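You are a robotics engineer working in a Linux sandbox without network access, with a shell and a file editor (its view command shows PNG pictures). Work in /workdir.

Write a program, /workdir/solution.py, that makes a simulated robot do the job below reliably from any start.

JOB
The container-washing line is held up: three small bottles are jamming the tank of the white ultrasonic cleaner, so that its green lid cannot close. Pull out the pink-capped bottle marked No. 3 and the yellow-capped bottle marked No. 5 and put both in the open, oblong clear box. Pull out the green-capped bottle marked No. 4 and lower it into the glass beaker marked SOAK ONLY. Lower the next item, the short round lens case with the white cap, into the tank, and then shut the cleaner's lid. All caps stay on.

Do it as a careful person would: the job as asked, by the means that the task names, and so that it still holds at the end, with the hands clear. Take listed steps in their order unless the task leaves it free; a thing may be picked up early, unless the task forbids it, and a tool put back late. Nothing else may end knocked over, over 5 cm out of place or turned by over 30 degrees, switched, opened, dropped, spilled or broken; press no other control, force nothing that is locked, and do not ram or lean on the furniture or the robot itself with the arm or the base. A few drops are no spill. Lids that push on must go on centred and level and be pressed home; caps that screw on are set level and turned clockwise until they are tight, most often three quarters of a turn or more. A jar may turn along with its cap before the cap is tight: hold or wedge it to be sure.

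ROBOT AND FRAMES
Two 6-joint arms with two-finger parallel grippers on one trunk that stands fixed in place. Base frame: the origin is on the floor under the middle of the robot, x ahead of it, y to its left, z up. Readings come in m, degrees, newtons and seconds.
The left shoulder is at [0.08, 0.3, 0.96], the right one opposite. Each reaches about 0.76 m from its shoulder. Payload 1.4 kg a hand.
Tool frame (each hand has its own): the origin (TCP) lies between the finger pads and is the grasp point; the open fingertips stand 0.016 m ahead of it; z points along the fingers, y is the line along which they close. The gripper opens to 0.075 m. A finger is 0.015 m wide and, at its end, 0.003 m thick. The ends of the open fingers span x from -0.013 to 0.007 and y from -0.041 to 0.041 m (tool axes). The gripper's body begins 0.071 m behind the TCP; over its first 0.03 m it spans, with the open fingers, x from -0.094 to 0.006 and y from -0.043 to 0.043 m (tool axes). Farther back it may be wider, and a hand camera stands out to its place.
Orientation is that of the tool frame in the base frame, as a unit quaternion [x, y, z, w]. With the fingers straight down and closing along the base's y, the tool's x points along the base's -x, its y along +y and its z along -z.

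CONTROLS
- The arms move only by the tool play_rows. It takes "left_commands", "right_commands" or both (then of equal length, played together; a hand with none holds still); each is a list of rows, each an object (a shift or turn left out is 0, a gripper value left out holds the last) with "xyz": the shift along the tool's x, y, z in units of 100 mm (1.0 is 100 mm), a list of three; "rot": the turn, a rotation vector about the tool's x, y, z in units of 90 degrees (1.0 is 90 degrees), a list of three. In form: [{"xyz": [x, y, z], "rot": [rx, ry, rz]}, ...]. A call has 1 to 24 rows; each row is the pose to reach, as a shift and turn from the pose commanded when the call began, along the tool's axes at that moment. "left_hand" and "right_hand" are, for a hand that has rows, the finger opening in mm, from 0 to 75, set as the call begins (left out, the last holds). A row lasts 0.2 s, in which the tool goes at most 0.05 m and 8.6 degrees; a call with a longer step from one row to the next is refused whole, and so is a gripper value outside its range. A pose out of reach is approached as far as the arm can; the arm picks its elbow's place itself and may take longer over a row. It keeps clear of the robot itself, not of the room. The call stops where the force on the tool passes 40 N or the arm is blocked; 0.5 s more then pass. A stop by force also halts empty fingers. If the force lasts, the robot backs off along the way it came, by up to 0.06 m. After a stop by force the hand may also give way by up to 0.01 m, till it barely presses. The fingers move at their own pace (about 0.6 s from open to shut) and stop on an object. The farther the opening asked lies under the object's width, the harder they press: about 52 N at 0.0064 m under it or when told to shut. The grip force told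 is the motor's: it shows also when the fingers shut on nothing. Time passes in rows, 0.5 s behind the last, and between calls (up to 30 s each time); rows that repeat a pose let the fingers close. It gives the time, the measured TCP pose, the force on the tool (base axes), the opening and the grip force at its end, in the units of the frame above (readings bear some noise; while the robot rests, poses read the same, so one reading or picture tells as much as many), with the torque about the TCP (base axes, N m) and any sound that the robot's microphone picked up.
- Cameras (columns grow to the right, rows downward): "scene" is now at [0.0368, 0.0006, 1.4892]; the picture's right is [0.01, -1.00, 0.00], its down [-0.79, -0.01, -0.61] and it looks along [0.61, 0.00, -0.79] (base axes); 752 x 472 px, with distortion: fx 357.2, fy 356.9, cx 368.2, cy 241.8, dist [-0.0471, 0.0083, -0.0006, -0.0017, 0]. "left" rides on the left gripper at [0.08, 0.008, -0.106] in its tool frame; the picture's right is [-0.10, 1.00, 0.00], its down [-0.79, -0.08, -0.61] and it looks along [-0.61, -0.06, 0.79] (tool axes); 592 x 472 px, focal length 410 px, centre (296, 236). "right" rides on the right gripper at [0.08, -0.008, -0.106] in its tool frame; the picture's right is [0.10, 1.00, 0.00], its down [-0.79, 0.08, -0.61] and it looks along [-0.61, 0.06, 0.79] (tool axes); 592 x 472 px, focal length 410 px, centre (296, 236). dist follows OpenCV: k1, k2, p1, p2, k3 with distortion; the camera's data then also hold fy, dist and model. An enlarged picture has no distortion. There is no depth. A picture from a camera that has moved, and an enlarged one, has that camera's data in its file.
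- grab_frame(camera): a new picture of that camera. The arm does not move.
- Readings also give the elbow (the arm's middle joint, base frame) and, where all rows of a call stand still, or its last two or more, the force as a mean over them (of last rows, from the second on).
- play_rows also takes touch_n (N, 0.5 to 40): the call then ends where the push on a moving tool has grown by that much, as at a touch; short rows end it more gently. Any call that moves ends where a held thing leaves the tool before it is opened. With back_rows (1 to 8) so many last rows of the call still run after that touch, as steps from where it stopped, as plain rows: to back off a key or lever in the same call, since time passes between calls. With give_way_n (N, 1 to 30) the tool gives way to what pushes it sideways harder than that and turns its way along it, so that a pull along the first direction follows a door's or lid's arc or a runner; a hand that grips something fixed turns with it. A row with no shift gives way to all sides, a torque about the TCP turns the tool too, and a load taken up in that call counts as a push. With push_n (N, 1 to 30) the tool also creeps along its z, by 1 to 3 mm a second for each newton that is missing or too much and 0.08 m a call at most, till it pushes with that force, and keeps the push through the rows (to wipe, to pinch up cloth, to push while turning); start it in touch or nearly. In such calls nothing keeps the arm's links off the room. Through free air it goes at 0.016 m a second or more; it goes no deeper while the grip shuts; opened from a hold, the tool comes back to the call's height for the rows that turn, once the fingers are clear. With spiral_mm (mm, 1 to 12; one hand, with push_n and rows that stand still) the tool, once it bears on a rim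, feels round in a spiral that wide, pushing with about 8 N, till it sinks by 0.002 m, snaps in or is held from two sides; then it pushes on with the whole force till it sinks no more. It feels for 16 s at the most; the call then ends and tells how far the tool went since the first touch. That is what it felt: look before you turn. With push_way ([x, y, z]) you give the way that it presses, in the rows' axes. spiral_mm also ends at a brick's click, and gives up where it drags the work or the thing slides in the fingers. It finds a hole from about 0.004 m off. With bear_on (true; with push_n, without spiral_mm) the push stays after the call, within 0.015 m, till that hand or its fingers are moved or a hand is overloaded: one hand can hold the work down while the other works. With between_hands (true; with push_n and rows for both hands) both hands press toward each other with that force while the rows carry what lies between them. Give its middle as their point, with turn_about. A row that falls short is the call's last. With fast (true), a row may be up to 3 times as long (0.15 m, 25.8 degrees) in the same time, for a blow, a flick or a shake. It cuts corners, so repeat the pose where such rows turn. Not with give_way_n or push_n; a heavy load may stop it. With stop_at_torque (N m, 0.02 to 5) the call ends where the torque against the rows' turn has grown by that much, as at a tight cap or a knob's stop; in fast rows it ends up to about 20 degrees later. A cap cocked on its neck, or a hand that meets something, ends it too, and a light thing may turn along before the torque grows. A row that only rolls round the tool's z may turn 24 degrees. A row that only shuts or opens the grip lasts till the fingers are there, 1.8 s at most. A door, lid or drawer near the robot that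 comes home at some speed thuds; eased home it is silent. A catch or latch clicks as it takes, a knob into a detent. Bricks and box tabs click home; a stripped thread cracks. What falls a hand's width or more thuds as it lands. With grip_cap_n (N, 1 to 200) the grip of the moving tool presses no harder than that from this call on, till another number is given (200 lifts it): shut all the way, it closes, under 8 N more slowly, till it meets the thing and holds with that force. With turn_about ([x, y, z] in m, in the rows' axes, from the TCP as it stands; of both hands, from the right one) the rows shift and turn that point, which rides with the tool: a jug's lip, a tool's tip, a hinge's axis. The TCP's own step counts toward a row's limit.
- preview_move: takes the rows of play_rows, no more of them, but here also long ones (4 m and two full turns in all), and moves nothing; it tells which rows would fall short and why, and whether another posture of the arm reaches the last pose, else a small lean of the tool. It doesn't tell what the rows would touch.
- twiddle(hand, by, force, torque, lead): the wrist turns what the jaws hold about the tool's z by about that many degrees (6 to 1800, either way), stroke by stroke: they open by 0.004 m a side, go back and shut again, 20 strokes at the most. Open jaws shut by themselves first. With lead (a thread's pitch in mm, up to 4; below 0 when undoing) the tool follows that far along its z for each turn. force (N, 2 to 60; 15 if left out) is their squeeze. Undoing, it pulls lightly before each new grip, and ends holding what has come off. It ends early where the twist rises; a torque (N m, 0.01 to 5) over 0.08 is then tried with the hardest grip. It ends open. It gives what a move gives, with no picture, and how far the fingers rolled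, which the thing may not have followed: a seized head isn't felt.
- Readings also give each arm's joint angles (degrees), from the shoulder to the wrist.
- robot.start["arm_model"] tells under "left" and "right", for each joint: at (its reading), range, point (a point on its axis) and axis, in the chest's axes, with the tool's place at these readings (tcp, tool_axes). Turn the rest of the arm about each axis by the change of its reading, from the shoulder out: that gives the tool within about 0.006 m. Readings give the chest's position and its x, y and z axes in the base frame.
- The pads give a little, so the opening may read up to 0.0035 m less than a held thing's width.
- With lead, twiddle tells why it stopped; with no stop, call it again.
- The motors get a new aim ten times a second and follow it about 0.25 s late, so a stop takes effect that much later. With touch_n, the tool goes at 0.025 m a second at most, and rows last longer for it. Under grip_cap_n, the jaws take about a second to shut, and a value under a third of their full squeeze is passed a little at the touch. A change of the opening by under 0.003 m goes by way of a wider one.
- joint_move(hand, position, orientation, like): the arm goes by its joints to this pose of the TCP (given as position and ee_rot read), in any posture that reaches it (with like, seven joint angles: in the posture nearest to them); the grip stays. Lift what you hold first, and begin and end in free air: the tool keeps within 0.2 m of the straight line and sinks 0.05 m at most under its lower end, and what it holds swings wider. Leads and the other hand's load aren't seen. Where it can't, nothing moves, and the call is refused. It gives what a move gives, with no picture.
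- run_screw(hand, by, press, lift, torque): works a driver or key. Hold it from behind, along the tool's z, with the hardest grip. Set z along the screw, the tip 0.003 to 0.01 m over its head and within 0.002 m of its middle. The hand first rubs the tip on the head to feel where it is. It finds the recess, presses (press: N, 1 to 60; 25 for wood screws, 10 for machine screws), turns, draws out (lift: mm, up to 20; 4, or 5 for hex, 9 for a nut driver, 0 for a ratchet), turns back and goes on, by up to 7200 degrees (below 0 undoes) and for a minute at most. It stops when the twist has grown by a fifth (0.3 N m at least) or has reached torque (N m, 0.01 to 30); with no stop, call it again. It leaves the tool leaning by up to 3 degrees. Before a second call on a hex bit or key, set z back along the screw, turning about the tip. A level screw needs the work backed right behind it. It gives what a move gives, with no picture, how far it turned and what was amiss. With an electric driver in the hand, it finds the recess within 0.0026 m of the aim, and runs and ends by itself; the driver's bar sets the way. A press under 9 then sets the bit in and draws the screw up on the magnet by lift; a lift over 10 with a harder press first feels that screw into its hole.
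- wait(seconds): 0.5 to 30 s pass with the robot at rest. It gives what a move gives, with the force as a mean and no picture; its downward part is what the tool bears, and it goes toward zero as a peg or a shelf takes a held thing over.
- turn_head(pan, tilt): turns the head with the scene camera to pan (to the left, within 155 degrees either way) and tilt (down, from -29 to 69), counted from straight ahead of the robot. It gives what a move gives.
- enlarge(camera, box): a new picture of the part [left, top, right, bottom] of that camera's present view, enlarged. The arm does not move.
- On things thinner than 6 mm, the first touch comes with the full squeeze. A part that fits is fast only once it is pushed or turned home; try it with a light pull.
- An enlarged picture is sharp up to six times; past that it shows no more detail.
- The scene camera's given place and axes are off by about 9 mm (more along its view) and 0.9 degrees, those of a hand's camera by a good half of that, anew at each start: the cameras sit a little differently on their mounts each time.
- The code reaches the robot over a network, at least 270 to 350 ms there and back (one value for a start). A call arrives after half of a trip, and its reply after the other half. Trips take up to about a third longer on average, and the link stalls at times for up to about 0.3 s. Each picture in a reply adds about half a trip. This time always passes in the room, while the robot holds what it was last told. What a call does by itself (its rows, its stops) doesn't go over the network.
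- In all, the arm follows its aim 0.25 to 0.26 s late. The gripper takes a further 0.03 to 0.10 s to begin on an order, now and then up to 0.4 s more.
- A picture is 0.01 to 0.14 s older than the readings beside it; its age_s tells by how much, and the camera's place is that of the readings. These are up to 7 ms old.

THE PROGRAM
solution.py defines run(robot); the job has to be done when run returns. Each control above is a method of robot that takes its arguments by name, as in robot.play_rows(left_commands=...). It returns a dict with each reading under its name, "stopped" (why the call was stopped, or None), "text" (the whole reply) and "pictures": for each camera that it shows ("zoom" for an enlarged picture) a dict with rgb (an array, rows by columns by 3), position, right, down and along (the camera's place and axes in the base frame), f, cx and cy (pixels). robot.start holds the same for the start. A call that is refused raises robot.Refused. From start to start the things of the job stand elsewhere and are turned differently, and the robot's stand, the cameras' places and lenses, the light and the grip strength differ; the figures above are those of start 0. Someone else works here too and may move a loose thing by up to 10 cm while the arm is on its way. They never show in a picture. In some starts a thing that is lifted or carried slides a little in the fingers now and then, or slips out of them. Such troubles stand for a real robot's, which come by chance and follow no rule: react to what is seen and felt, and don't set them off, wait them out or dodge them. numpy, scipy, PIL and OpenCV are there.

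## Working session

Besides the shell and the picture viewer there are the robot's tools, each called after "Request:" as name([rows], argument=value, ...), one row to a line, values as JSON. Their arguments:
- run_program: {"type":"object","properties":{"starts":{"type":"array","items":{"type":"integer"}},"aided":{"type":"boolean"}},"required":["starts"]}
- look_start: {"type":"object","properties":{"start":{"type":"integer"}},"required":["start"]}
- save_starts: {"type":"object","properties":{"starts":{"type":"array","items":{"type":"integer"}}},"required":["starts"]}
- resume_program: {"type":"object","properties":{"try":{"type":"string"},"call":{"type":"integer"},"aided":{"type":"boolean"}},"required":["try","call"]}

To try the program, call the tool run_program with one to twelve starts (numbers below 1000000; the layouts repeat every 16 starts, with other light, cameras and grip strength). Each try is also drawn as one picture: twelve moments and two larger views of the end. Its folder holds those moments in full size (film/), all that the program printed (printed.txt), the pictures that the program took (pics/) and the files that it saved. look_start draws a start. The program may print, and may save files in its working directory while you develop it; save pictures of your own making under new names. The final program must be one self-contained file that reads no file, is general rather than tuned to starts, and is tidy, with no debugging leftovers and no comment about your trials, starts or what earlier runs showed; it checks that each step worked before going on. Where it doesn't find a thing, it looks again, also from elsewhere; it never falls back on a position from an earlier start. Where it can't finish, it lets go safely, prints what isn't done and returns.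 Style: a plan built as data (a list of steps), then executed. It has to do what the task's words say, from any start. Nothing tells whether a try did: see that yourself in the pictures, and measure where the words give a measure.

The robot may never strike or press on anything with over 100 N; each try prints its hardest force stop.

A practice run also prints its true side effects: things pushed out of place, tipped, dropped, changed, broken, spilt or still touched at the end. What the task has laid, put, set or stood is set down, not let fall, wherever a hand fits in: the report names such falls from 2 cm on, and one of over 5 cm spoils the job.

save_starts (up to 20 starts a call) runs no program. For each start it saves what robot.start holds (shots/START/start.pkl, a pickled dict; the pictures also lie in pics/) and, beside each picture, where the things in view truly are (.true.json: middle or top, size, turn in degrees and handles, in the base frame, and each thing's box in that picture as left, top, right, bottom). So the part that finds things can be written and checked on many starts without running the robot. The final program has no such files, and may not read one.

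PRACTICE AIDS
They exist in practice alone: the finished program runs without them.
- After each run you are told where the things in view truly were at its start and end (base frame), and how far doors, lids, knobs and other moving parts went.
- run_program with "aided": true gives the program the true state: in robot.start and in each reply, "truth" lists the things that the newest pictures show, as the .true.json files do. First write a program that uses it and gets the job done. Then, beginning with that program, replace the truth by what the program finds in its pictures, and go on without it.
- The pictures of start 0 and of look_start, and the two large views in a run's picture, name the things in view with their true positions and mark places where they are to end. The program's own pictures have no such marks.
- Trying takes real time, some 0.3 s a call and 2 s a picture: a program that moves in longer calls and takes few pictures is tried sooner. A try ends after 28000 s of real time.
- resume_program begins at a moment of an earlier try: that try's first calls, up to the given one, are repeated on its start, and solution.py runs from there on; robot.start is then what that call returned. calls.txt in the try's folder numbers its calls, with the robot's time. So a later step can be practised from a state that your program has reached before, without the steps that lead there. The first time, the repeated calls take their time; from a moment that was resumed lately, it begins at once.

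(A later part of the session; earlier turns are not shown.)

```bash
cd /workdir && cat src/p5*.py
```

```text
# ---------------------------------------------------------------- what is where

HEAD_POSES = [(0, 52), (12, 46), (-12, 57)]  # pan and tilt: the usual one, then others to look again from
SIDEBOARD = (-0.24, 0.1)  # the stretch of x that is searched, counted from the cleaner
ROOM = 0.02  # a gap under this counts as crowded
TOUCH = 2.5  # the cost of no gap at all


class Scene:
    """Finds the things with the head's camera and knows how much room they leave."""

    def __init__(self, link, arms):
        self.link, self.arms = link, arms
        self.cleaner = Cleaner()
        self.things = {"cleaner": self.cleaner, "box": clear_box(), "beaker": beaker(), "case": lens_case(),
                       "pink": bottle("pink"), "yellow": bottle("yellow"), "green": bottle("green"),
                       "timer": Thing("timer", [], 0.034, 0.062)}
        self.shift, self.turn = np.zeros(3), np.eye(3)  # what is wrong with the camera's given pose
        self.head, self.wide = None, None

    def turn_head(self, head):
        if head != self.head:
            self.link.call("turn_head", pan=head[0], tilt=head[1])
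            self.head = head
        picture = self.link.call("grab_frame", camera="scene")["pictures"]["scene"]
        self.wide = View(picture, *camera_of(picture))

    def view(self, point, width=0.6):
        """An enlarged picture of so wide a stretch round a point."""
        wide = self.wide
        half = wide.size / wide.size[0] * wide.focal * width / 2 / ((point - wide.position) @ wide.axes[:, 2])
        middle = np.clip(wide.project(point), half, wide.size - half)
        box = [int(round(edge)) for edge in (*(middle - half), *(middle + half))]
        picture = self.link.call("enlarge", camera="scene", box=box)["pictures"]["zoom"]
        position, axes = camera_of(picture)
        return View(picture, position + self.shift, self.turn @ axes, self.screens())

    def screens(self):
        """The parts of the robot that may hide things."""
        parts = []
        for arm in self.arms:
            position, axes = arm.pose()
            hand = [np.vstack(fingers(np.vstack([FINGER_TIP, FINGER_ROOT]), arm.width)), PALM, STALK]
            parts += [carried(points, position, axes) for points in hand]
            joints = arm.chain.forward(arm.angles())[2] + arm.offset
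            parts += [(joints[index:index + 2, None] + block(*[[-0.035, 0.035]] * 3)).reshape(-1, 3) for index in (2, 3)]
        return parts

    def seen(self, *but):
        """The things that have been found and are not in a hand."""
        held = [arm.load for arm in self.arms]
        return [thing for thing in self.things.values()
                if thing.position is not None and thing not in held and thing not in but]

    def vessel_at(self, point):
        return next((thing for thing in self.seen() if isinstance(thing, Vessel) and thing.holds(point)), None)

    def ground(self, point):
        """The height of what lies under a point."""
        under = np.append(point[:2], TABLE + 0.01)
        vessel = self.vessel_at(under)
        return TABLE + (vessel.floor if vessel else self.cleaner.height if self.cleaner.gap(under) < 0 else 0.0)

    def gaps(self, points, *but):
        """How near a set of points, or each of many, comes to each thing and to the table."""
        return np.array([thing.gap(points).min(axis=-1) for thing in self.seen(*but)] + [points[..., 2].min(axis=-1) - TABLE])

    def crowding(self, points, *but):
        """Zero where points keep their distance from the things, TOUCH for each that they touch, endless inside one."""
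        gaps = self.gaps(points, *but)
        along_wall = ((points[..., 0] - self.cleaner.position[0] > 0.04) & (points[..., 2] > TABLE + 0.2)).any(axis=-1)
        return np.sum(np.where(gaps < -0.001, np.inf, TOUCH * np.maximum(1 - gaps / ROOM, 0) ** 3), axis=0) + 0.1 * along_wall

    def tiles(self, thing):
        """The middles of the stretches to search: where a thing was last, then all along the table."""
        along = [self.cleaner.position + [-0.05, side, 0] for side in (0, 0.33, -0.3)]
        return along if thing.position is None else [thing.position, *along]

    def find(self, thing):
        """Looks for a thing and takes down where it is; True if it was found."""
        if thing is self.cleaner:
            return self.find_cleaner()
        if isinstance(thing, Vessel):
            return self.is_still_there(thing) or self.find_vessel(thing)
        return self.find_item(thing)

    def calibrate(self):
        """Finds the cleaner, and from its known size how high and how level the camera really is."""
        patches = self.wide.blobs("teal", 200)
        if not patches:
            return False
        lid = self.wide.on_level(max(patches, key=lambda patch: patch[1])[0], TABLE + 0.19)
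        middle = lid - [0.066, 0, 0.08]
        view = self.view(middle)
        places = view.places(Cleaner.OPENING + TABLE * UP, np.radians(np.arange(-36, 37, 6)), middle[:2], (0.06, 0.06))
        fit = best(view.register(self.cleaner.with_lid, [0] * 6 + [*place, np.pi / 2], [0.1, 0.1, 0.3, 0.3],
                                 view.position, [0.01] * 6, (20, 12, 8, 5, 3, 2)) for place in places)
        if fit.quality < 0.5:
            return False
        self.shift, self.turn = self.shift + fit.values[:3], rotation(fit.values[3:6]) @ self.turn
        self.cleaner.stand(*fit.values[6:9])
        self.cleaner.lid = fit.values[9]
        return True

    def find_cleaner(self):
        cleaner = self.cleaner
        view = self.view(cleaner.position + 0.13 * UP)

        def fitted(places):
            return best(view.fit(cleaner.with_lid, [*place, lid], [0.01, 0.01, 0.05, 0.2], (20, 12, 6, 3, 2))
                        for place in places for lid in np.radians([0, 15, 35, 55, 75, 88, 103]))

        fit = fitted([(*cleaner.position[:2], cleaner.yaw)])
        if fit.quality < 0.6:
            yaws = cleaner.yaw + np.radians(np.arange(-36, 37, 6))
            fit = best([fit, fitted(view.places(Cleaner.OPENING + TABLE * UP, yaws, cleaner.position[:2], (0.12, 0.12)))])
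        if fit.quality < 0.45:
            return False
        cleaner.stand(*fit.values[:3])
        cleaner.lid = fit.values[3]
        return True

    def is_still_there(self, vessel):
        if vessel.position is None:
            return False
        view = self.view(vessel.position + 0.05 * UP, 0.5)
        fit = view.fit(vessel.standing, [*vessel.position[:2], vessel.yaw], [0.003, 0.003, 0.03], (4, 3, 2))
        if fit.quality < 0.5:
            return False
        vessel.stand(*fit.values)
        return True

    def find_vessel(self, vessel):
        rim = vessel.parts[0][0] + TABLE * UP
        yaws = np.radians(np.arange(0, 180, 4)) if any(vessel.core) else [0.0]
        fits = []
        for middle in self.tiles(vessel):
            view = self.view(middle + 0.05 * UP)
            fits += [view.fit(vessel.standing, place, [0.01, 0.01, 0.1], (5, 3, 2))
                     for place in view.places(rim, yaws, middle[:2], (0.19, 0.2))
                     if self.cleaner.around(np.array([*place[:2], TABLE]))[0] > self.cleaner.radius + 0.02]
            if best(fits).quality > 0.6:
                break
        if best(fits).quality < 0.45:
            return False
        vessel.stand(*best(fits).values)
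        return True

    def find_item(self, item, looks=None):
        """Looks for an item, standing or fallen, in the head's tiles or in the given pairs of view and middle."""
        fits = []
        for view, middle in looks or ((self.view(middle + 0.04 * UP), middle) for middle in self.tiles(item)):
            if item.upright:
                standing = best(self.item_fits(item, view, middle, [0.0], cap_alone=True))
                if standing.quality > 0.6 and (item.position is None or length(standing.values[0] - item.position) < 0.025):
                    fits = [standing]
                    break
            fits += self.item_fits(item, view, middle, [0.0, *item.tilts])
            if best(fits).quality > 0.65:
                break
        if best(fits).quality < 0.45:
            return False
        item.position, item.axes = best(fits).values
        return True

    def item_fits(self, item, view, middle, tilts, cap_alone=False):
        """Fits of an item that rests at one of these tilts on the table, in the tank or on the cleaner."""
        for level, tilt in itertools.product(TABLE + np.array([0, self.cleaner.floor, self.cleaner.height]), tilts):
            in_tank = level == TABLE + self.cleaner.floor
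            walls = self.cleaner.near_walls(view.position) if in_tank else []
            count = 1 if cap_alone and (item.colour or in_tank) else len(item.parts)
            free = 1.0 if np.sin(tilt) > 0.1 else 1e-4
            guesses = (guess for guess in self.cap_places(item, view, middle, level, tilt)
                       if self.can_rest(item, *item.resting(guess, level), slack=0.015))
            for guess in itertools.islice(guesses, None if item.colour else 8):
                order = 1 if item.resting(guess, level)[1][:, 2] @ view.axes[:, 2] < 0 else -1
                fit = view.fit(lambda values: walls + item.look(*item.resting(values, level))[:count][::order],
                               guess, [0.01, 0.01, 0.3 * free, 0.15 * free], (8, 5, 3, 2))
                position, axes = item.resting(fit.values, level)
                if self.can_rest(item, position, axes, slack=0.006):
                    ground = self.ground(position + item.height / 2 * axes[:, 2])
                    yield Fit(item.resting(fit.values, max(level, ground)), fit.quality)

    @staticmethod
    def cap_places(item, view, middle, level, tilt):
        """Guesses for the values of an item that rests on a level at a tilt."""
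        yaws = np.radians(np.arange(0, 360, 24)) if np.sin(tilt) > 0.1 else [0.0]
        position, axes = item.resting([0, 0, 0, tilt], level)
        height = (position + item.cap_middle * axes[:, 2])[2]
        if item.colour:
            places = [(view.on_level(pixel, height), area) for pixel, area in view.blobs(item.colour, 100)]
            return [(*place[:2], yaw, tilt) for place, area in places for yaw in yaws
                    if area * (length(place - view.position) / view.focal) ** 2 < 0.0012]
        face = item.points if tilt else oval(item.radius, item.radius, item.height)
        rings = [view.shadow(carried(face, *item.resting([*middle[:2], yaw, tilt], level)), height) - middle * [1, 1, 0]
                 for yaw in yaws]
        return ((x, y, yaws[which], tilt) for x, y, which in view.matches(rings, middle[:2], (0.19, 0.2)))

    def can_rest(self, item, position, axes, slack):
        """Whether an item in this pose has something under it, leans on something if it must, and is in nothing."""
        points = carried(item.points, position, axes)
        lowest = points[points[:, 2].argmin()]
        core = position + np.outer(np.linspace(0.2, 0.8, 4) * item.height, axes[:, 2])
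        nearest = self.gaps(points[points[:, 2] > lowest[2] + 0.02], item)[:-1].min()
        return (SIDEBOARD[0] < core[1, 0] - self.cleaner.position[0] < SIDEBOARD[1]
                and abs(self.ground(core[core[:, 2].argmin()]) - lowest[2]) < 0.01
                and self.gaps(core, item)[:-1].min() > 0.012 - slack
                and (nearest < 2 * slack or not 0.2 < axes[2, 2] < 0.97))

    def free_table(self):
        """The places before and beside the cleaner where the head's camera sees nothing but the table."""
        places = []
        patch = block(*[np.linspace(-0.05, 0.05, 26)] * 2, [0]).reshape(26, 26, 3)
        for middle in self.tiles(Thing("", [], 0, 0)):
            view = self.view(middle)
            for place in middle + block([-0.09, -0.07, -0.05], np.linspace(-0.14, 0.14, 11), [0]):
                pixels = view.project(place + patch)
                shades = np.log(view.sample(view.grey, pixels))
                if length(np.dstack(np.gradient(shades))).max() < 0.035 and not view.sample(view.hidden, pixels).any():
                    places.append(place)
        return Table(np.array(places)) if places else None

    def note_timer(self):
        """The red kitchen timer is tall enough to be in the way of the hand's camera."""
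        timer = self.things["timer"]
        for pixel, _ in self.wide.blobs("red", 150):
            x, y, _ = self.wide.position + self.shift + self.turn @ (self.wide.on_level(pixel, TABLE + 0.055) - self.wide.position)
            if abs(x - self.cleaner.position[0]) < 0.25 and abs(y - self.cleaner.position[1]) < 0.55:
                timer.stand(x, y, 0.0)
```

```bash
cd /workdir && cat src/p6*.py
```

```text
# ---------------------------------------------------------------- choosing how to hold and where to set down

SLANTS = np.radians(np.arange(34, 147, 4))  # between the fingers and an item's axis
LEANS = np.radians([0, -4, 4, -8, 8, -12, 12])  # of an item as it is set down
SKEWS = np.radians([0, -15, 15, -30, 30])  # by which closing fingers swing a fallen item round
OPEN_BY, LET_GO_BY = 0.02, 0.006  # how much wider than the item the fingers go, to take it and to let it go

Setting = namedtuple("Setting", "cost vessel position axes")
Grasp = namedtuple("Grasp", "cost arm grip opening position axes hold")


def cheapest(options):
    return min((option for option in options if option), key=lambda option: option.cost, default=None)


def settings(scene, arm, item, grip, hold, vessel):
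    """For each posture and lean, the best way to set down in a vessel an item that is held like this."""
    hand = hand_points(grip.width + LET_GO_BY)
    body, middle = carried(item.points, *hold), hold[0] + item.height / 2 * hold[1][:, 2]
    sides = carried(lathe((item.radius, 0.3 * item.height), (item.radius, 0.6 * item.height))[::4], *hold)
    for (axis, cost), lean in itertools.product(vessel.postures(item), LEANS):
        turns = turns_about(axis) @ turn_onto(hold[1][:, 2], axis) @ rotation([0, lean, 0])
        bottoms = np.column_stack([(turns @ middle)[:, :2], (body @ turns[:, 2].T).min(axis=0)])
        spots = np.repeat(vessel.spots(), len(turns), axis=0)
        axes = np.tile(turns, (len(vessel.spots()), 1, 1))
        positions = spots - np.tile(bottoms, (len(vessel.spots()), 1))
        costs = (cost + 20 * lean ** 2 + arm.strain(positions + 0.03 * UP, axes)
                 - 1.5 * dot(spots - vessel.position, arm.chain.outward(spots)))
        possible = np.isfinite(costs)
        if possible.any():
            positions, axes = positions[possible], axes[possible]
            costs = costs[possible] + sum(scene.crowding(carried(points, positions, axes), item) for points in (hand, sides))
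            if np.isfinite(costs.min()):
                yield Setting(costs.min(), vessel, positions[costs.argmin()], axes[costs.argmin()])


def destination(scene, arm, item, grip, hold, vessel, table):
    """The best setting in the vessel, or else one on the table from which to take the item anew."""
    options = list(settings(scene, arm, item, grip, hold, vessel))
    if table:
        options += [setting._replace(cost=setting.cost + 2 + length(setting.position - vessel.position))
                    for setting in settings(scene, arm, item, grip, hold, table)]
    return cheapest(options)


def grasps(scene, arm, item):
    """For each grip and slant, the best way for a hand to take an item without touching anything else."""
    for grip, skew, slant, flip in itertools.product(item.grips, [0.0] if item.upright else SKEWS, SLANTS, (1, -1)):
        item_axes = rotation(skew * UP) @ item.axes
        axes = turns_about(item_axes[:, 2]) @ item_axes @ aim(0, flip * slant)
        positions = item.point(grip.height) - grip.ahead * axes[:, :, 2]
        costs = (grip.cost + 3 * skew ** 2 + 3 * axes[:, 2, 1] ** 2 + 0.5 * item.upright * (slant - 0.85) ** 2
                 + arm.strain(positions, axes) + np.where(axes[:, 2, 2] < -0.3, 0, np.inf)
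                 + sum(0.5 * (axes[:, :, 2] @ missed[:, 2] > 0.97) for position, missed in item.misses
                       if length(position - item.middle) < 0.06))
        possible = np.isfinite(costs)
        if possible.any():
            opening = grip.width / np.cos(skew) + 0.02 * abs(np.tan(skew)) + OPEN_BY * (1 if item.upright else 0.6)
            positions, axes, hand = positions[possible], axes[possible], hand_points(opening)
            costs = costs[possible] + scene.crowding(carried(np.vstack([hand, hand - 0.04 * UP]), positions, axes), item)
            position, axes = positions[costs.argmin()], axes[costs.argmin()]
            foot = item.point(grip.height) - grip.height * item_axes[:, 2]
            if np.isfinite(costs.min()):
                yield Grasp(costs.min(), arm, grip, opening, position, axes, ((foot - position) @ axes, axes.T @ item_axes))


def best_grasp(scene, item, vessel, table):
    """The grasp that is best together with the setting that it allows."""
    chosen = None
    for grasp in sorted((grasp for arm in scene.arms for grasp in grasps(scene, arm, item)), key=lambda grasp: grasp.cost):
        if chosen and grasp.cost > chosen.cost:
            break
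        setting = destination(scene, grasp.arm, item, grasp.grip, grasp.hold, vessel, table)
        if setting:
            chosen = cheapest([chosen, grasp._replace(cost=grasp.cost + setting.cost)])
    return chosen


# ---------------------------------------------------------------- the work

CLEARANCE = 0.02  # between a carried item and the rim that it passes


class Worker:
    """Carries out the steps of the plan."""

    def __init__(self, robot):
        self.link = Link(robot)
        self.arms = [Arm(self.link, side) for side in ("left", "right")]
        self.scene = Scene(self.link, self.arms)
        self.things, self.cleaner = self.scene.things, self.scene.cleaner

    # ---- getting about

    def travel(self, arm, position, axes):
        """Goes up, across and down to a pose, no higher than it takes to clear the things."""
        start, start_axes = arm.pose()
        margin, points = (0.014 if arm.sighted else 0.035), arm.points()
        lowest = max(start[2], position[2])
        for height in np.arange(lowest, max(lowest, TABLE + 0.3) + 0.005, 0.01):
            way = [(np.append(start[:2], height), start_axes), (np.append(position[:2], height), axes)]
            if length(rotation_vector(start_axes.T @ axes)) > 2.0:
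                halfway = (way[0][0] + way[1][0]) / 2
                way.insert(1, (halfway, aim(arm.bearing(halfway), 0.6)))
            poses = [between(*leg, share) for leg in itertools.pairwise(way) for share in np.linspace(0, 1, 15)]
            swept = np.vstack([carried(points, pose[0], arm.within_reach(*pose)) for pose in poses])
            if self.scene.gaps(swept).min() > margin:
                break
        arm.go(position, axes, FAST, via=way)

    def park(self, *arms):
        """Takes hands back beside the table, out of the head camera's way."""
        for arm in arms:
            side = 1 if arm.side == "left" else -1
            position, axes = np.array([0.27, 0.42 * side, TABLE + 0.2]), aim(0.44 * side, 0.44)
            if arm.load:
                position = np.append(self.cleaner.position[:2] + [-0.12, 0.38 * side], TABLE + 0.24)
                axes = aim(0, 0.9)
            if length(arm.pose()[0] - position) > 0.04:
                self.travel(arm, position, axes)

    # ---- looking

    def find(self, thing):
        """Finds a thing, if need be with the hands out of the way, the head turned, or a hand's camera."""
        if self.scene.find(thing):
            return
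        self.park(*self.arms)
        for head in HEAD_POSES:
            self.scene.turn_head(head)
            if self.scene.find(thing):
                return
        self.scene.turn_head(HEAD_POSES[0])
        if not (isinstance(thing, Item) and self.scene.find_item(thing, self.peeks(thing))):
            self.park(*self.arms)
            raise Trouble(f"the {thing.name} is not to be seen")

    def peeks(self, item):
        """Views of a free hand's camera, down into the tank and at the place where an item was last."""
        places = [self.cleaner.position + self.cleaner.floor * UP] + ([] if item.position is None else [item.position])
        for place, arm in itertools.product(places, self.arms):
            side = 1 if arm.side == "left" else -1
            axes = aim(arm.bearing(place), 0.5) @ rotation([0, 0, side * np.pi / 2])
            position = place - axes @ (arm.mount[0] + 0.32 * arm.mount[1][:, 2])
            if arm.load is None and np.isfinite(arm.strain(position, axes)):
                self.park(*(other for other in self.arms if other is not arm))
                self.meet_cleaner(arm)
                self.travel(arm, position, axes)
                self.sight_cleaner(arm)
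                yield arm.view(), place

    def look_round(self):
        """Takes down anew where the things are, as far as they show from where the head is."""
        self.scene.turn_head(self.scene.head)
        self.scene.note_timer()
        for thing in self.scene.seen(self.things["timer"]):
            self.scene.find(thing)

    @staticmethod
    def guesses(view, reach, landmark=None):
        """Shifts of a camera to start fits from: to where a coloured cap shows, or else steps all round."""
        patches = view.blobs(landmark.colour, 300) if landmark and landmark.colour else []
        if not patches:
            return block(*[[-reach, 0, reach]] * 3)
        cap = landmark.point(landmark.cap_middle)
        pixel = min(patches, key=lambda patch: length(patch[0] - view.project(cap)))[0]
        return [np.zeros(3)] + [cap - view.position - unit(view.ray(pixel)) * (length(cap - view.position) + farther)
                                for farther in (-reach, 0.0, reach)]

    def sight_cleaner(self, arm, landmark=None):
        """Corrects the arm's idea of its whole pose by where the cleaner shows; True if it does."""
        cleaner, view = self.cleaner, arm.view()
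        parts = [(points, None) for points, _ in arm.load.look(*arm.load_pose())] if arm.load else []
        parts += [thing.look(thing.position, thing.axes)[0] for thing in self.scene.seen()
                  if isinstance(thing, Item) and thing.colour and thing.upright and cleaner.holds(thing.middle)]
        parts += cleaner.look(cleaner.position, cleaner.axes)

        coloured = [(points, kind if kind in COLOURS else None) for points, kind in parts]

        def fitted(shifts, sway):
            def registered(shape, guess, reaches):
                return view.register(lambda _: shape, guess, [], arm.pose()[0], sway, reaches)

            rough = [registered(shape, [*shift, 0, 0, 0], (30, 20, 12, 6)) for shift in shifts for shape in (parts, coloured)]
            return best(registered(parts, fit.values, (6, 3, 2)) for fit in rough)

        fit = fitted([np.zeros(3)], [0.006] * 3 + [0.02] * 3) if arm.sighted else Fit(None, 0.0)
        if fit.quality < 0.65:
            sway = [0.01] * 3 + [0.03] * 3 if arm.sighted else [0.02] * 3 + [0.06] * 3
            fit = best([fit, fitted(self.guesses(view, 0.015, landmark), sway)])
        if fit.quality < 0.5:
            return False
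        arm.correct(fit.values)
        arm.sighted = True
        return True

    def meet_cleaner(self, arm):
        """Brings a hand that has lost its bearings before the cleaner, where its camera tells where it is."""
        axes = aim(arm.bearing(self.cleaner.position), 0.9)
        for back in (0.12, 0.16):
            if not arm.sighted:
                self.travel(arm, self.cleaner.position + 0.17 * UP - back * axes[:, 2], axes)
                self.sight_cleaner(arm)
        if not arm.sighted:
            raise Trouble(f"the {arm.side} hand's camera does not make out the cleaner")

    def sight(self, arm, parts, reach, least, landmark=None):
        """Corrects the arm's idea of its position by where a thing shows; True if it does, about where it should."""
        view = arm.view()
        fit = best(view.register(lambda _: parts, [*shift, 0, 0, 0], [], arm.pose()[0], [reach] * 3 + [0.002] * 3, (10, 6, 3, 2))
                   for shift in self.guesses(view, reach, landmark))
        if fit.quality < least or length(fit.values[:3]) > 2 * reach + 0.004:
            return False
        arm.correct(fit.values)
        return True

    def sight_item(self, arm, item, reach):
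        """Like sight, for an item; one that has fallen in the tank is hidden by the wall, and the cleaner serves."""
        parts = item.look(item.position, item.axes)
        if self.cleaner.holds(item.middle) and not item.upright:
            found = self.sight_cleaner(arm)
        else:
            found = self.sight(arm, parts[:1] if item.colour and item.upright else parts, reach, 0.4, item)
        if not found:
            raise Trouble(f"the {item.name} is not where it was seen")

    @staticmethod
    def check_hold(arm):
        """Measures how the item sits in the fingers, in case it has slid or swung."""
        item, view, (position, axes), (foot, item_axes) = arm.load, arm.view(), arm.pose(), arm.hold
        pinched, down = foot + arm.grip.height * item_axes[:, 2], -item_axes[:, 2]
        ways = np.column_stack([down, [0, 1, 0], np.cross(down, [0, 1, 0])])

        def hold(values):
            turn = rotation(values[3:])
            return pinched + ways @ values[:3] + turn @ (foot - pinched), turn @ item_axes

        def fitted(slide, swing, spread):
            return view.fit(lambda values: [(carried(points, position, axes), kind) for points, kind in item.look(*hold(values))],
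                            [slide, 0, 0, 0, swing, 0], spread, (16, 10, 6, 3, 2))

        fit = best(fitted(slide, 0, [0.005, 0.002, 0.0005, 0.01, 0.003, 0.01]) for slide in (0, 0.006, 0.012))
        swung = best(fitted(0, swing, [0.008, 0.002, 0.006, 0.03, 0.2, 0.03]) for swing in (-0.6, -0.3, 0, 0.3, 0.6))
        if abs(swung.values[4]) > 0.2 and swung.quality > max(fit.quality + 0.2, 0.55):
            fit = swung
        if fit.quality > 0.3:
            arm.hold = hold(fit.values)

    # ---- handling

    def pick(self, item, grasp):
        """Takes an item and lifts it clear."""
        _, arm, grip, opening, position, axes, hold = grasp
        item.misses.append((position, axes))
        self.park(*(other for other in self.arms if other is not arm))
        source = self.scene.vessel_at(item.middle)
        self.meet_cleaner(arm)
        self.travel(arm, position - 0.09 * axes[:, 2], axes)
        if not (source is self.cleaner and self.sight_cleaner(arm, item)):
            self.sight_item(arm, item, 0.007 if item.upright else 0.012)
        arm.set_fingers(opening)
        arm.go(position - 0.04 * axes[:, 2], axes, 2 * SLOW)
        self.sight_item(arm, item, 0.005)
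        arm.home_in(position, axes, 0.0028, back=-axes[:, 2])
        arm.set_fingers(0.0)
        if abs(arm.width - grip.width) > 0.003:
            raise Trouble(f"the fingers closed to {1000 * arm.width:.0f} mm, which is not the {item.name}")
        arm.take_up(item, grip, axes @ hold[1])
        item.misses.clear()
        rise = (source.height - source.floor if source else 0.02) + CLEARANCE
        arm.go(arm.pose()[0] + rise * UP, arm.pose()[1], 1.5 * SLOW)
        arm.sighted = item.upright

    def put(self, arm, vessel, table=None):
        """Sets the held item down in a vessel, or on the table if that is the better way there."""
        def choose():
            setting = destination(self.scene, arm, arm.load, arm.grip, arm.hold, vessel, table)
            if setting is None:
                raise Trouble(f"the {vessel.name} is out of reach")
            return setting

        self.meet_cleaner(arm)
        _, vessel, position, axes = choose()
        table, depth = None, vessel.height - vessel.floor
        self.travel(arm, position + (depth + CLEARANCE) * UP, axes)
        self.check_unmoved(vessel)
        self.check_hold(arm)
        if vessel is self.cleaner:
            self.sight_cleaner(arm)
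        _, _, position, axes = choose()
        if length((arm.pose()[0] - position)[:2]) > 0.02:
            self.travel(arm, position + (depth + CLEARANCE) * UP, axes)
        via = [(position + (depth + 0.012) * UP, axes)]
        if vessel is self.things["beaker"]:
            arm.go(position + (depth - 0.032) * UP, axes, via=via)
            self.sight(arm, vessel.look(vessel.position, vessel.axes), 0.004, 0.28)
            via = []
        arm.home_in(position + 0.012 * UP, axes, 0.004, UP, via)
        arm.go(position - 0.001 * UP, axes, SLOW / 2)
        self.let_go(arm)

    def check_unmoved(self, vessel):
        if not isinstance(vessel, Table):
            position, yaw = vessel.position, vessel.yaw
            if (not self.scene.find(vessel) or length(vessel.position - position) > 0.008
                    or any(vessel.core) and abs(np.sin(vessel.yaw - yaw)) > 0.15):
                raise Trouble(f"the {vessel.name} is not where it was seen")

    def let_go(self, arm):
        item = arm.load
        item.position, item.axes = arm.load_pose()
        arm.load = None
        arm.set_fingers(arm.grip.width + LET_GO_BY, force=12)
        arm.go(arm.pose()[0] + 0.04 * UP, arm.pose()[1], 1.5 * SLOW)
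        self.park(arm)

    def swing_lid(self, goal):
        """Pinches the lid's tab from its sides and leads it round the hinge to an angle."""
        cleaner = self.cleaner

        def pose(angle):
            axes = aim(cleaner.yaw, np.radians(50) + 0.43 * angle)
            return cleaner.pinch_point(angle) - axes @ [0.001, 0.0, 0.01], axes

        position, axes = pose(cleaner.lid)
        arm = min(self.arms, key=lambda arm: arm.stretch(position, axes) + (arm.load is not None))
        self.park(*(other for other in self.arms if other is not arm))
        self.meet_cleaner(arm)
        arm.set_fingers(0.066)
        self.travel(arm, position - 0.16 * axes[:, 2], axes)
        for back in (0.13, 0.07, 0.03):
            arm.go(position - back * axes[:, 2], axes, 2 * SLOW)
            if not self.sight_cleaner(arm):
                raise Trouble("the lid does not show in front of the fingers")
        arm.home_in(position, axes, 0.003, back=-axes[:, 2])
        arm.set_fingers(0.0, force=15)
        if abs(arm.width - cleaner.TAB_WIDTH) > 0.005:
            raise Trouble(f"the fingers closed to {1000 * arm.width:.0f} mm, which is not the lid's tab")
        *arc, end = (pose(angle) for angle in np.linspace(cleaner.lid, max(goal, np.radians(7)), 20)[1:])
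        arm.go(*end, via=arc)
        if goal == 0:
            arm.go(end[0] - 0.028 * UP, end[1], SLOW / 3)
        cleaner.lid = goal
        arm.set_fingers(0.066)
        arm.go(arm.pose()[0] - 0.035 * heading(cleaner.yaw) + 0.01 * UP, arm.pose()[1])
        self.park(arm)
        self.find(cleaner)

    def recover(self):
        """Gets the hands clear after a trouble; an item that has left the fingers is taken to lie below them."""
        for arm in self.arms:
            position, axes = arm.pose()
            if position[0] < 0.3:
                continue
            if arm.load:
                arm.set_fingers(0.0)
            if arm.load and not arm.is_holding():
                arm.load.position, arm.load.axes = arm.load.resting([*position[:2], 0, np.pi / 2], self.scene.ground(position))
                arm.load = None
            if arm.load:
                arm.go(np.append(position[:2], max(position[2], TABLE + 0.2)), axes, 1.5 * SLOW)
            else:
                arm.set_fingers(min(arm.width + 0.008, 0.075), force=12)
                arm.go(position - 0.04 * axes[:, 2] + 0.03 * UP, axes, 1.5 * SLOW)
            arm.sighted = False
            self.park(arm)
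            arm.settle_aim()

    def empty_hands(self):
        """Puts down on the table whatever is still in a hand."""
        for arm in self.arms:
            if arm.load:
                table = self.scene.free_table()
                self.put(arm, table or self.cleaner)

    # ---- the steps

    def survey(self):
        for arm in self.arms:
            if arm.mount is None:
                found = arm.calibrate(self.link.robot.start["pictures"][arm.side])
                arm.go(arm.pose()[0] + 0.1 * UP, arm.pose()[1], FAST)
                if not found and not arm.calibrate(arm.picture()):
                    arm.mount = None
                    raise Trouble(f"the {arm.side} fingertips do not show")
            self.park(arm)
        for head in HEAD_POSES:
            self.scene.turn_head(head)
            if self.scene.calibrate():
                break
        else:
            raise Trouble("the cleaner is not to be seen")
        for name in ("box", "beaker", "pink", "yellow", "green", "case"):
            self.find(self.things[name])

    def is_in(self, item, vessel):
        self.find(vessel)
        if any(arm.load is item for arm in self.arms):
            return False
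        self.find(item)
        return vessel.holds(item.middle)

    def bring(self, item, into):
        """Puts an item into a vessel; one that has fallen may have to be put down and taken anew on the way."""
        item, vessel = self.things[item], self.things[into]
        self.look_round()
        if self.cleaner.lid < np.radians(75):
            self.swing_lid(np.radians(90))
        for _ in range(4):
            if self.is_in(item, vessel):
                return
            arm = next((arm for arm in self.arms if arm.load is item), None)
            table = self.scene.free_table() if arm or not item.upright else None
            if arm is None:
                grasp = best_grasp(self.scene, item, vessel, table)
                if grasp is None:
                    table = self.scene.free_table()
                    grasp = best_grasp(self.scene, item, vessel, table)
                if grasp is None:
                    raise Trouble(f"no hand can take the {item.name}")
                self.pick(item, grasp)
                arm = grasp.arm
            self.put(arm, vessel, table)
        raise Trouble(f"the {item.name} is not in the {vessel.name}")

    def review(self, places):
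        """Checks that the items are still where they belong, and puts back any that is not."""
        for item, into in places.items():
            if not self.is_in(self.things[item], self.things[into]):
                self.bring(item, into)

    def shut_lid(self):
        self.find(self.cleaner)
        if self.cleaner.lid > np.radians(3):
            self.swing_lid(0.0)
        if self.cleaner.lid > np.radians(3):
            raise Trouble(f"the lid stands open by {np.degrees(self.cleaner.lid):.0f} degrees")


# ---------------------------------------------------------------- the plan

TRIES = 6
Step = namedtuple("Step", "words action arguments")

PLAN = [
    Step("find the things on the sideboard", Worker.survey, {}),
    Step("put the pink-capped bottle No. 3 in the clear box", Worker.bring, {"item": "pink", "into": "box"}),
    Step("put the yellow-capped bottle No. 5 in the clear box", Worker.bring, {"item": "yellow", "into": "box"}),
    Step("lower the green-capped bottle No. 4 into the beaker", Worker.bring, {"item": "green", "into": "beaker"}),
    Step("lower the lens case into the tank", Worker.bring, {"item": "case", "into": "cleaner"}),
    Step("check that everything is in its place", Worker.review,
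         {"places": {"pink": "box", "yellow": "box", "green": "beaker", "case": "cleaner"}}),
    Step("shut the cleaner's lid", Worker.shut_lid, {}),
]


def attempt(words, action, *worker, **arguments):
    """Does something once; True if it went without trouble."""
    try:
        action(*worker, **arguments)
    except Trouble as trouble:
        print(f"Trouble ({words}): {trouble}")
        return False
    return True


def carry_out(worker, step):
    """Tries a step till its own check passes; False if it never does."""
    for _ in range(TRIES):
        if attempt(step.words, step.action, worker, **step.arguments):
            return True
        attempt("get the hands clear", worker.recover)
    return False


def run(robot):
    worker = Worker(robot)
    for index, step in enumerate(PLAN):
        if not carry_out(worker, step):
            carry_out(worker, Step("put down what is held", Worker.empty_hands, {}))
            print("Not done: " + "; ".join(step.words for step in PLAN[index:]))
            return
    print("The job is done.")
```

```bash
cd /workdir && cat dev/debug.py dev/faults.py dev/summ.py dev/ed.py; ls runs | tail -30; df -h /workdir | tail -1
```

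```text
# ================= practice-only instrumentation
import pickle, time, traceback, os, builtins
_LOG=[]; _VIEWS=[]; _TR=[]; _ST={'t':0,'truth':[],'last':{}}
def _say(*a):
    _TR.append('%6.1f '%_ST['t']+' '.join(str(np.round(x,4)) if isinstance(x,(np.ndarray,float)) else str(x) for x in a))
def print(*a):
    _say('PRINT',*a); builtins.print(*a)
np.set_printoptions(suppress=True,linewidth=200)
_call=Link.call
def _call2(self,control,**kw):
    r=_call(self,control,**kw); _ST['t']=r.get('time',_ST['t']); _ST['link']=self; _ST['n']=_ST.get('n',0)+1
    for l in r['text'].split('\n'):
        if 'heard' in l: _say('SOUND',l)
    if r.get('stopped'): _say('STOP call',_ST['n'],r['text'][:300].replace('\n',' | '))
    if r.get('pictures'):
        _ST['truth']=r.get('truth') or []
        for t in _ST['truth']:
            if t['name'] in('travel box','soaking beaker','lens case','ultrasonic cleaner','kitchen timer'):
                o=_ST['last'].get(t['name'])
                if o and np.linalg.norm(np.subtract(t['centre'],o['centre']))>0.0025 and (t['name']!='lens case' or t['centre'][2]<0.825): _say('TRUE MOVE',t['name'],o['centre'],'->',t['centre'],o.get('yaw'),t.get('yaw'),t.get('tilt'))
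                _ST['last'][t['name']]=t
    return r
Link.call=_call2
def _model():
    import copy
    w=_ST.get('worker')
    if w is None: return None
    return dict(things={k:(t.position,t.axes,getattr(t,'lid',None)) for k,t in w.things.items()},
        arms={a.side:dict(offset=a.offset,twist=a.twist,mount=a.mount,hold=a.hold,load=a.load and a.load.name,sighted=a.sighted,aimed=a.aimed) for a in w.arms})
_winit=Worker.__init__
def _winit2(self,robot): _winit(self,robot); _ST['worker']=self
Worker.__init__=_winit2
_init=View.__init__
def _init2(self,picture,position,axes,screens=()):
    _init(self,picture,position,axes,screens); self.n=len(_LOG); self.best=None
    for v in _VIEWS: _flush(v)
    _VIEWS[:]=[self]
    import inspect
    self.tag='<'.join(f.function for f in inspect.stack()[2:4])
    rd={k:v for k,v in _ST['link'].readings.items() if k not in('pictures','text','truth')} if 'link' in _ST else {}
    _LOG.append(dict(tag=self.tag,pic={k:(cv2.imencode('.png',v)[1] if k=='rgb' else v) for k,v in picture.items()},position=position,axes=axes,screens=list(screens),truth=_ST['truth'],state=rd,call=_ST.get('n',0),model=_model()))
View.__init__=_init2
_fit=View.fit
def _fit2(self,shape,guess,spread,reaches=(8,5,3,2)):
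    f=_fit(self,shape,guess,spread,reaches)
    key=len(f.values)
    if self.best is None: self.best={}
    if key not in self.best or f.quality>self.best[key][0]: self.best[key]=(f.quality,shape(f.values),f.values)
    return f
View.fit=_fit2
def _flush(v):
    im=np.clip(v.rgb-4,0,255).astype(np.uint8); txt=''
    for q,parts,vals in (v.best or {}).values():
        o=v.outline(parts); txt+=' %.2f'%q
        if len(o.kinds):
            px=o.mix@v.project(np.vstack([p for p,_ in parts])); sh,cl=v.edges(px,o,3)
            for p,s,c in zip(px,sh,cl): cv2.circle(im,tuple(int(x) for x in np.round(p)),1,(0,255,0) if abs(s)<1.3 and c>0.4 else (255,0,0),-1)
    cv2.putText(im,f'{v.n} {v.tag}{txt}',(4,16),0,0.6,(255,255,0),2)
    os.makedirs('ov',exist_ok=True); cv2.imwrite('ov/%03d.jpg'%v.n,im[...,::-1])
def _true(thing,p):
    n={'clear box':'travel box','beaker':'soaking beaker','cleaner':'ultrasonic cleaner','lens case':'lens case'}.get(thing.name,'travel bottle')
    ts=[t for t in _ST['truth'] if t['name']==n]
    if not ts or p is None: return '-'
    h={'travel bottle':0.04,'lens case':0.018}.get(n,thing.height/2)
    mid=p[0]+p[1][:,2]*h; t=min(ts,key=lambda t:np.linalg.norm(t['centre']-mid))
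    return 'err %s tilt %s/%.0f'%(np.round((mid-t['centre'])*1000).tolist(),t.get('tilt'),np.degrees(np.arccos(np.clip(p[1][2,2],-1,1))))
def _q(): return 'v%d q'%_VIEWS[0].n+','.join('%.2f'%b[0] for b in (_VIEWS[0].best or {}).values()) if _VIEWS else ''
def _wrap(cls,name,after):
    f=getattr(cls,name)
    def g(self,*a,**k):
        t=time.process_time(); r=f(self,*a,**k); after(self,r,time.process_time()-t,*a,**k); return r
    setattr(cls,name,g)
_wrap(Scene,'find',lambda s,r,t,th:_say('find',th.name,r,_q(),th.position,_true(th,(th.position,th.axes) if r else None),'lid %.1f'%np.degrees(th.lid) if th is s.cleaner else '','%.1fs'%t))
_wrap(Scene,'calibrate',lambda s,r,t:_say('calibrate',r,_q(),s.cleaner.position,_true(s.cleaner,(s.cleaner.position,s.cleaner.axes) if r else None),'yaw %.1f'%np.degrees(s.cleaner.yaw)))
_wrap(Arm,'calibrate',lambda s,r,t,p:_say('mount',s.side,r,_q(),s.mount[0]))
_wrap(Arm,'correct',lambda s,r,t,c:_say('  correct',s.side,_q(),np.round(c[:3]*1000,1),np.round(np.degrees(c[3:6]),1),'off',np.round(s.offset*1000),np.round(np.degrees(rotation_vector(s.twist)),1)))
_wrap(Arm,'go',lambda s,r,t,p,R,*a,**k:_say('  go',s.side,np.round(p,3),'yaw %.0f pitch %.0f'%(np.degrees(np.arctan2(-R[0,1],R[1,1])),np.degrees(np.arccos(-R[2,2]))),'err',np.round((s.pose()[0]-p)*1000,1),'w',s.width,'call',_ST['n']))
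_chk=Worker.check_hold
def _chk2(arm):
    _chk(arm); _say('  hold',_q(),'grip',np.round(1000*(arm.hold[0]+arm.hold[1][:,2]*arm.grip.height),1),'axis',np.round(np.degrees([np.arctan2(-arm.hold[1][0,2],-arm.hold[1][2,2]),np.arcsin(arm.hold[1][1,2])]),1),_true(arm.load,arm.load_pose()))
Worker.check_hold=staticmethod(_chk2)
_let=Worker.let_go
def _let2(self,arm):
    if _ST['last']:
        arm.view(); _say('  release',_true(arm.load,arm.load_pose()),[(t['name'],t.get('foot_top_z')) for t in _ST['truth'] if t['name'] in('travel bottle','lens case') and np.linalg.norm(t['centre'][:2]-arm.load_pose()[0][:2])<0.035])
    _let(self,arm)
Worker.let_go=_let2
_MOT=[]
_setf=Arm.set_fingers
def _setf2(self,opening,force=200):
    if opening==0.066 and abs(self.width-0.0436)<0.005 and self.pose()[0][0]>0.45 and _ST['last']:
        self.view(); w=_ST['worker']; w.scene.view(w.cleaner.pinch_point(0),0.25)
        _say('PRINT lid before release',[t['now'] for t in _ST['truth'] if t['name']=='ultrasonic cleaner lid'], 'v',_VIEWS[0].n,'force',self.link.readings[self.side+'_contact_force'])
    _setf(self,opening,force)
Arm.set_fingers=_setf2
_bg=best_grasp
def best_grasp(scene,item,vessel,table):
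    t=time.process_time(); r=_bg(scene,item,vessel,table)
    _say('  grasp',item.name,r and (r.arm.side,round(float(r.cost),2),r.grip.height,r.grip.ahead),'table',table and len(table.places),'%.1fs'%(time.process_time()-t)); return r
_dest=destination
def destination(*a):
    t=time.process_time(); r=_dest(*a)
    import inspect
    if inspect.stack()[1].function=='choose': _say('  setting',r and (r.vessel.name,round(float(r.cost),2),np.round(r.position,3),'lean %.0f'%np.degrees(np.arccos(min(1,(r.axes@a[4][1])[2,2]))),'gap %.0f'%(1000*a[0].gaps(carried(hand_points(a[3].width+LET_GO_BY),r.position,r.axes),a[2]).min())),'%.1fs'%(time.process_time()-t))
    return r
_run=run
def run(robot):
    try: _run(robot)
    except Exception: _say(traceback.format_exc()); raise
    finally:
        for v in _VIEWS: _flush(v)
        open('trace.txt','w').write('\n'.join(_TR)+'\n'); pickle.dump(_LOG,open('views.pkl','wb')); pickle.dump(_MOT,open('motion.pkl','wb'))

# ================= practice-only faults of my own making, to exercise the recoveries
import zlib
_F={}
def _pick_fault(robot):
    rng=np.random.default_rng(zlib.crc32(robot.start['pictures']['scene']['rgb'][::40,::40].tobytes())+SALT); _F.clear()
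    if not FAULTS: return
    _F['rng']=rng; _F['list']=[]
    for group in FAULTS:
        kind,item=group[rng.integers(len(group))]
        f=dict(kind=kind,item=item,done=False,rows=int(rng.integers(3,ROWS)),tilt=float(rng.choice(TILTS)),count=0); _F['list'].append(f); _say('PRINT fault planned',kind,item,f['rows'],f['tilt'])
def _due(kind,thing):
    w=_ST['worker']
    return next((f for f in _F.get('list',[]) if f['kind']==kind and not f['done'] and w.things[f['item']] is thing),None)
_play=Arm.play
def _play2(self,aims):
    f=self.load and _due('drop',self.load)
    if f:
        left=f['rows']-f['count']; f['count']+=len(aims)
        if left<=len(aims):
            f['done']=True; _play(self,aims[:max(left,1)]); rng=_F['rng']
            if f['tilt'] and self.load_pose()[0][2]>self.link_ground()+0.012:
                p,R=self.pose(); a=rng.uniform(0,2*np.pi)
                try: self.go(p+0.012*UP,rotation(np.radians(f['tilt'])*heading(a))@R,FAST)
                except Trouble as t: _say('tilt failed',t)
            _say('PRINT fault drop',self.load.name,'foot',self.load_pose()[0]-_ST['worker'].cleaner.position)
            self.set_fingers(self.width+0.02); self.set_fingers(0.0); self.aimed=self.angles()
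            raise Trouble('the arm was stopped: (made up) the held thing left')
    _play(self,aims)
Arm.play=_play2
Arm.link_ground=lambda s:_ST['worker'].scene.ground(s.load_pose()[0])
def _shove(thing,keep):
    rng=_F['rng']; sc=_ST['worker'].scene
    for _ in range(200):
        p=thing.position+rng.uniform(0.03,0.1)*heading(rng.uniform(0,2*np.pi))
        ring=p+oval(thing.radius+max(thing.core),thing.radius+max(thing.core),0.02)
        if sc.gaps(ring,thing)[:-1].min()>0.005 and -0.19<p[0]-sc.cleaner.position[0]<0.06: break
    _say('PRINT fault belief',thing.name,np.round(p-thing.position,3)); thing.position=p
_pickf=Worker.pick
def _pick2(self,item,grasp):
    f=_due('move',item)
    if f:
        f['done']=True; old=item.position; _shove(item,None); grasp=grasp._replace(position=grasp.position+item.position-old)
    f=_due('slide',item)
    if f:
        f['done']=True; _F['slide']=True; _say('PRINT fault slide',item.name)
    _pickf(self,item,grasp)
Worker.pick=_pick2
_take=Arm.take_up
def _take2(self,item,grip,ax):
    _take(self,item,grip,ax)
    if _F.pop('slide',False):
        self.load=None; p,R=self.pose(); self.set_fingers(grip.width+0.005); self.go(p+0.005*UP,R); self.set_fingers(0.0); self.load=item
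Arm.take_up=_take2
_putf=Worker.put
def _put2(self,arm,vessel,table=None):
    f=_due('move',vessel)
    if f: f['done']=True; _shove(vessel,None)
    _putf(self,arm,vessel,table)
Worker.put=_put2
_winit3=Worker.__init__
def _winit4(self,robot): _winit3(self,robot); _pick_fault(robot)
Worker.__init__=_winit4
import re,sys,glob,numpy as np,collections
Q=collections.defaultdict(list)
def arr(s): return np.array([float(x) for x in s.strip('[]').split()])
for d in sorted(sum((glob.glob('runs/'+a) for a in sys.argv[1:]),[])):
    last={}; ev=[]; h=[]
    try: lines=open(d+'/trace.txt').read().split('\n')
    except Exception: continue
    for l in lines:
        t=l[:6].strip()
        m=re.search(r'find (.*?) (True|False) v(\d+) q([\d.,]*) (\[.*?\])?',l)
        if m:
            n=m.group(1)
            if m.group(2)=='False': ev.append(f'{t} NOTFOUND {n} v{m.group(3)}'); continue
            p=arr(m.group(5)); Q['find '+n.split('-')[-1]].append((max(map(float,(m.group(4) or '0').split(','))),d[-3:],m.group(3)))
            if n in last and 0.009<np.linalg.norm(p-last[n]) and abs(p[2]-last[n][2])<0.002: ev.append(f'{t} MOVED {n} {np.round(1000*(p-last[n]))[:2]}')
            last[n]=p
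        m=re.search(r'hold v(\d+) q([\d.,]*) grip (\[.*?\]) axis (\[.*?\])',l)
        if m:
            g=np.append(arr(m.group(3)),arr(m.group(4)))
            if h and float(t)-h[0]<40 and (np.abs(g[:3]-h[1][:3]).max()>3.5 or np.abs(g[3:]-h[1][3:]).max()>4): ev.append(f'{t} SLID v{m.group(1)} {np.round(g-h[1])}')
            h=[float(t),g]
        m=re.search(r'correct \w+ v(\d+) q([\d.,]*)',l)
        if m: Q['correct'].append((float(m.group(2).split(',')[-1]),d[-3:],m.group(1)))
        if 'release' in l or ('go' in l and 'w 0.03' in l and h and float(t)-h[0]>45): h=[]
        if re.search('PRINT|STOP|Traceback',l) and 'job is done' not in l: ev.append(l.strip()[:150])
        if 'SOUND' in l: ev.append(t+l.split('heard:')[-1])
    print(d[5:],'; '.join(ev))
for k,v in Q.items(): print(k,len(v),'med %.2f'%np.median([x[0] for x in v]),sorted(v)[:4])
def edit(p,*pairs):
    s=open(p).read()
    for a,b in pairs:
        if isinstance(a,tuple):
            i=s.index(a[0]); j=s.index(a[1],i) if a[1] else len(s); s=s[:i]+b+s[j:]
        else:
            assert s.count(a)==1,(p,a,s.count(a)); s=s.replace(a,b)
    open(p,'w').write(s)
014_start17218
014_start52003
014_start560008
014_start640009
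014_start99124
015_start17218
015_start99124
016_start17218
016_start250005
017_start144
017_start146
017_start147
017_start151
017_start155
017_start157
018_start144
018_start151
018_start99124
019_start144
019_start151
020_start144
020_start151
021_start157
021_start160
021_start161
021_start163
021_start166
021_start168
021_start174
021_start175
/dev/vda        252G  3.9G   78G   5% /
```

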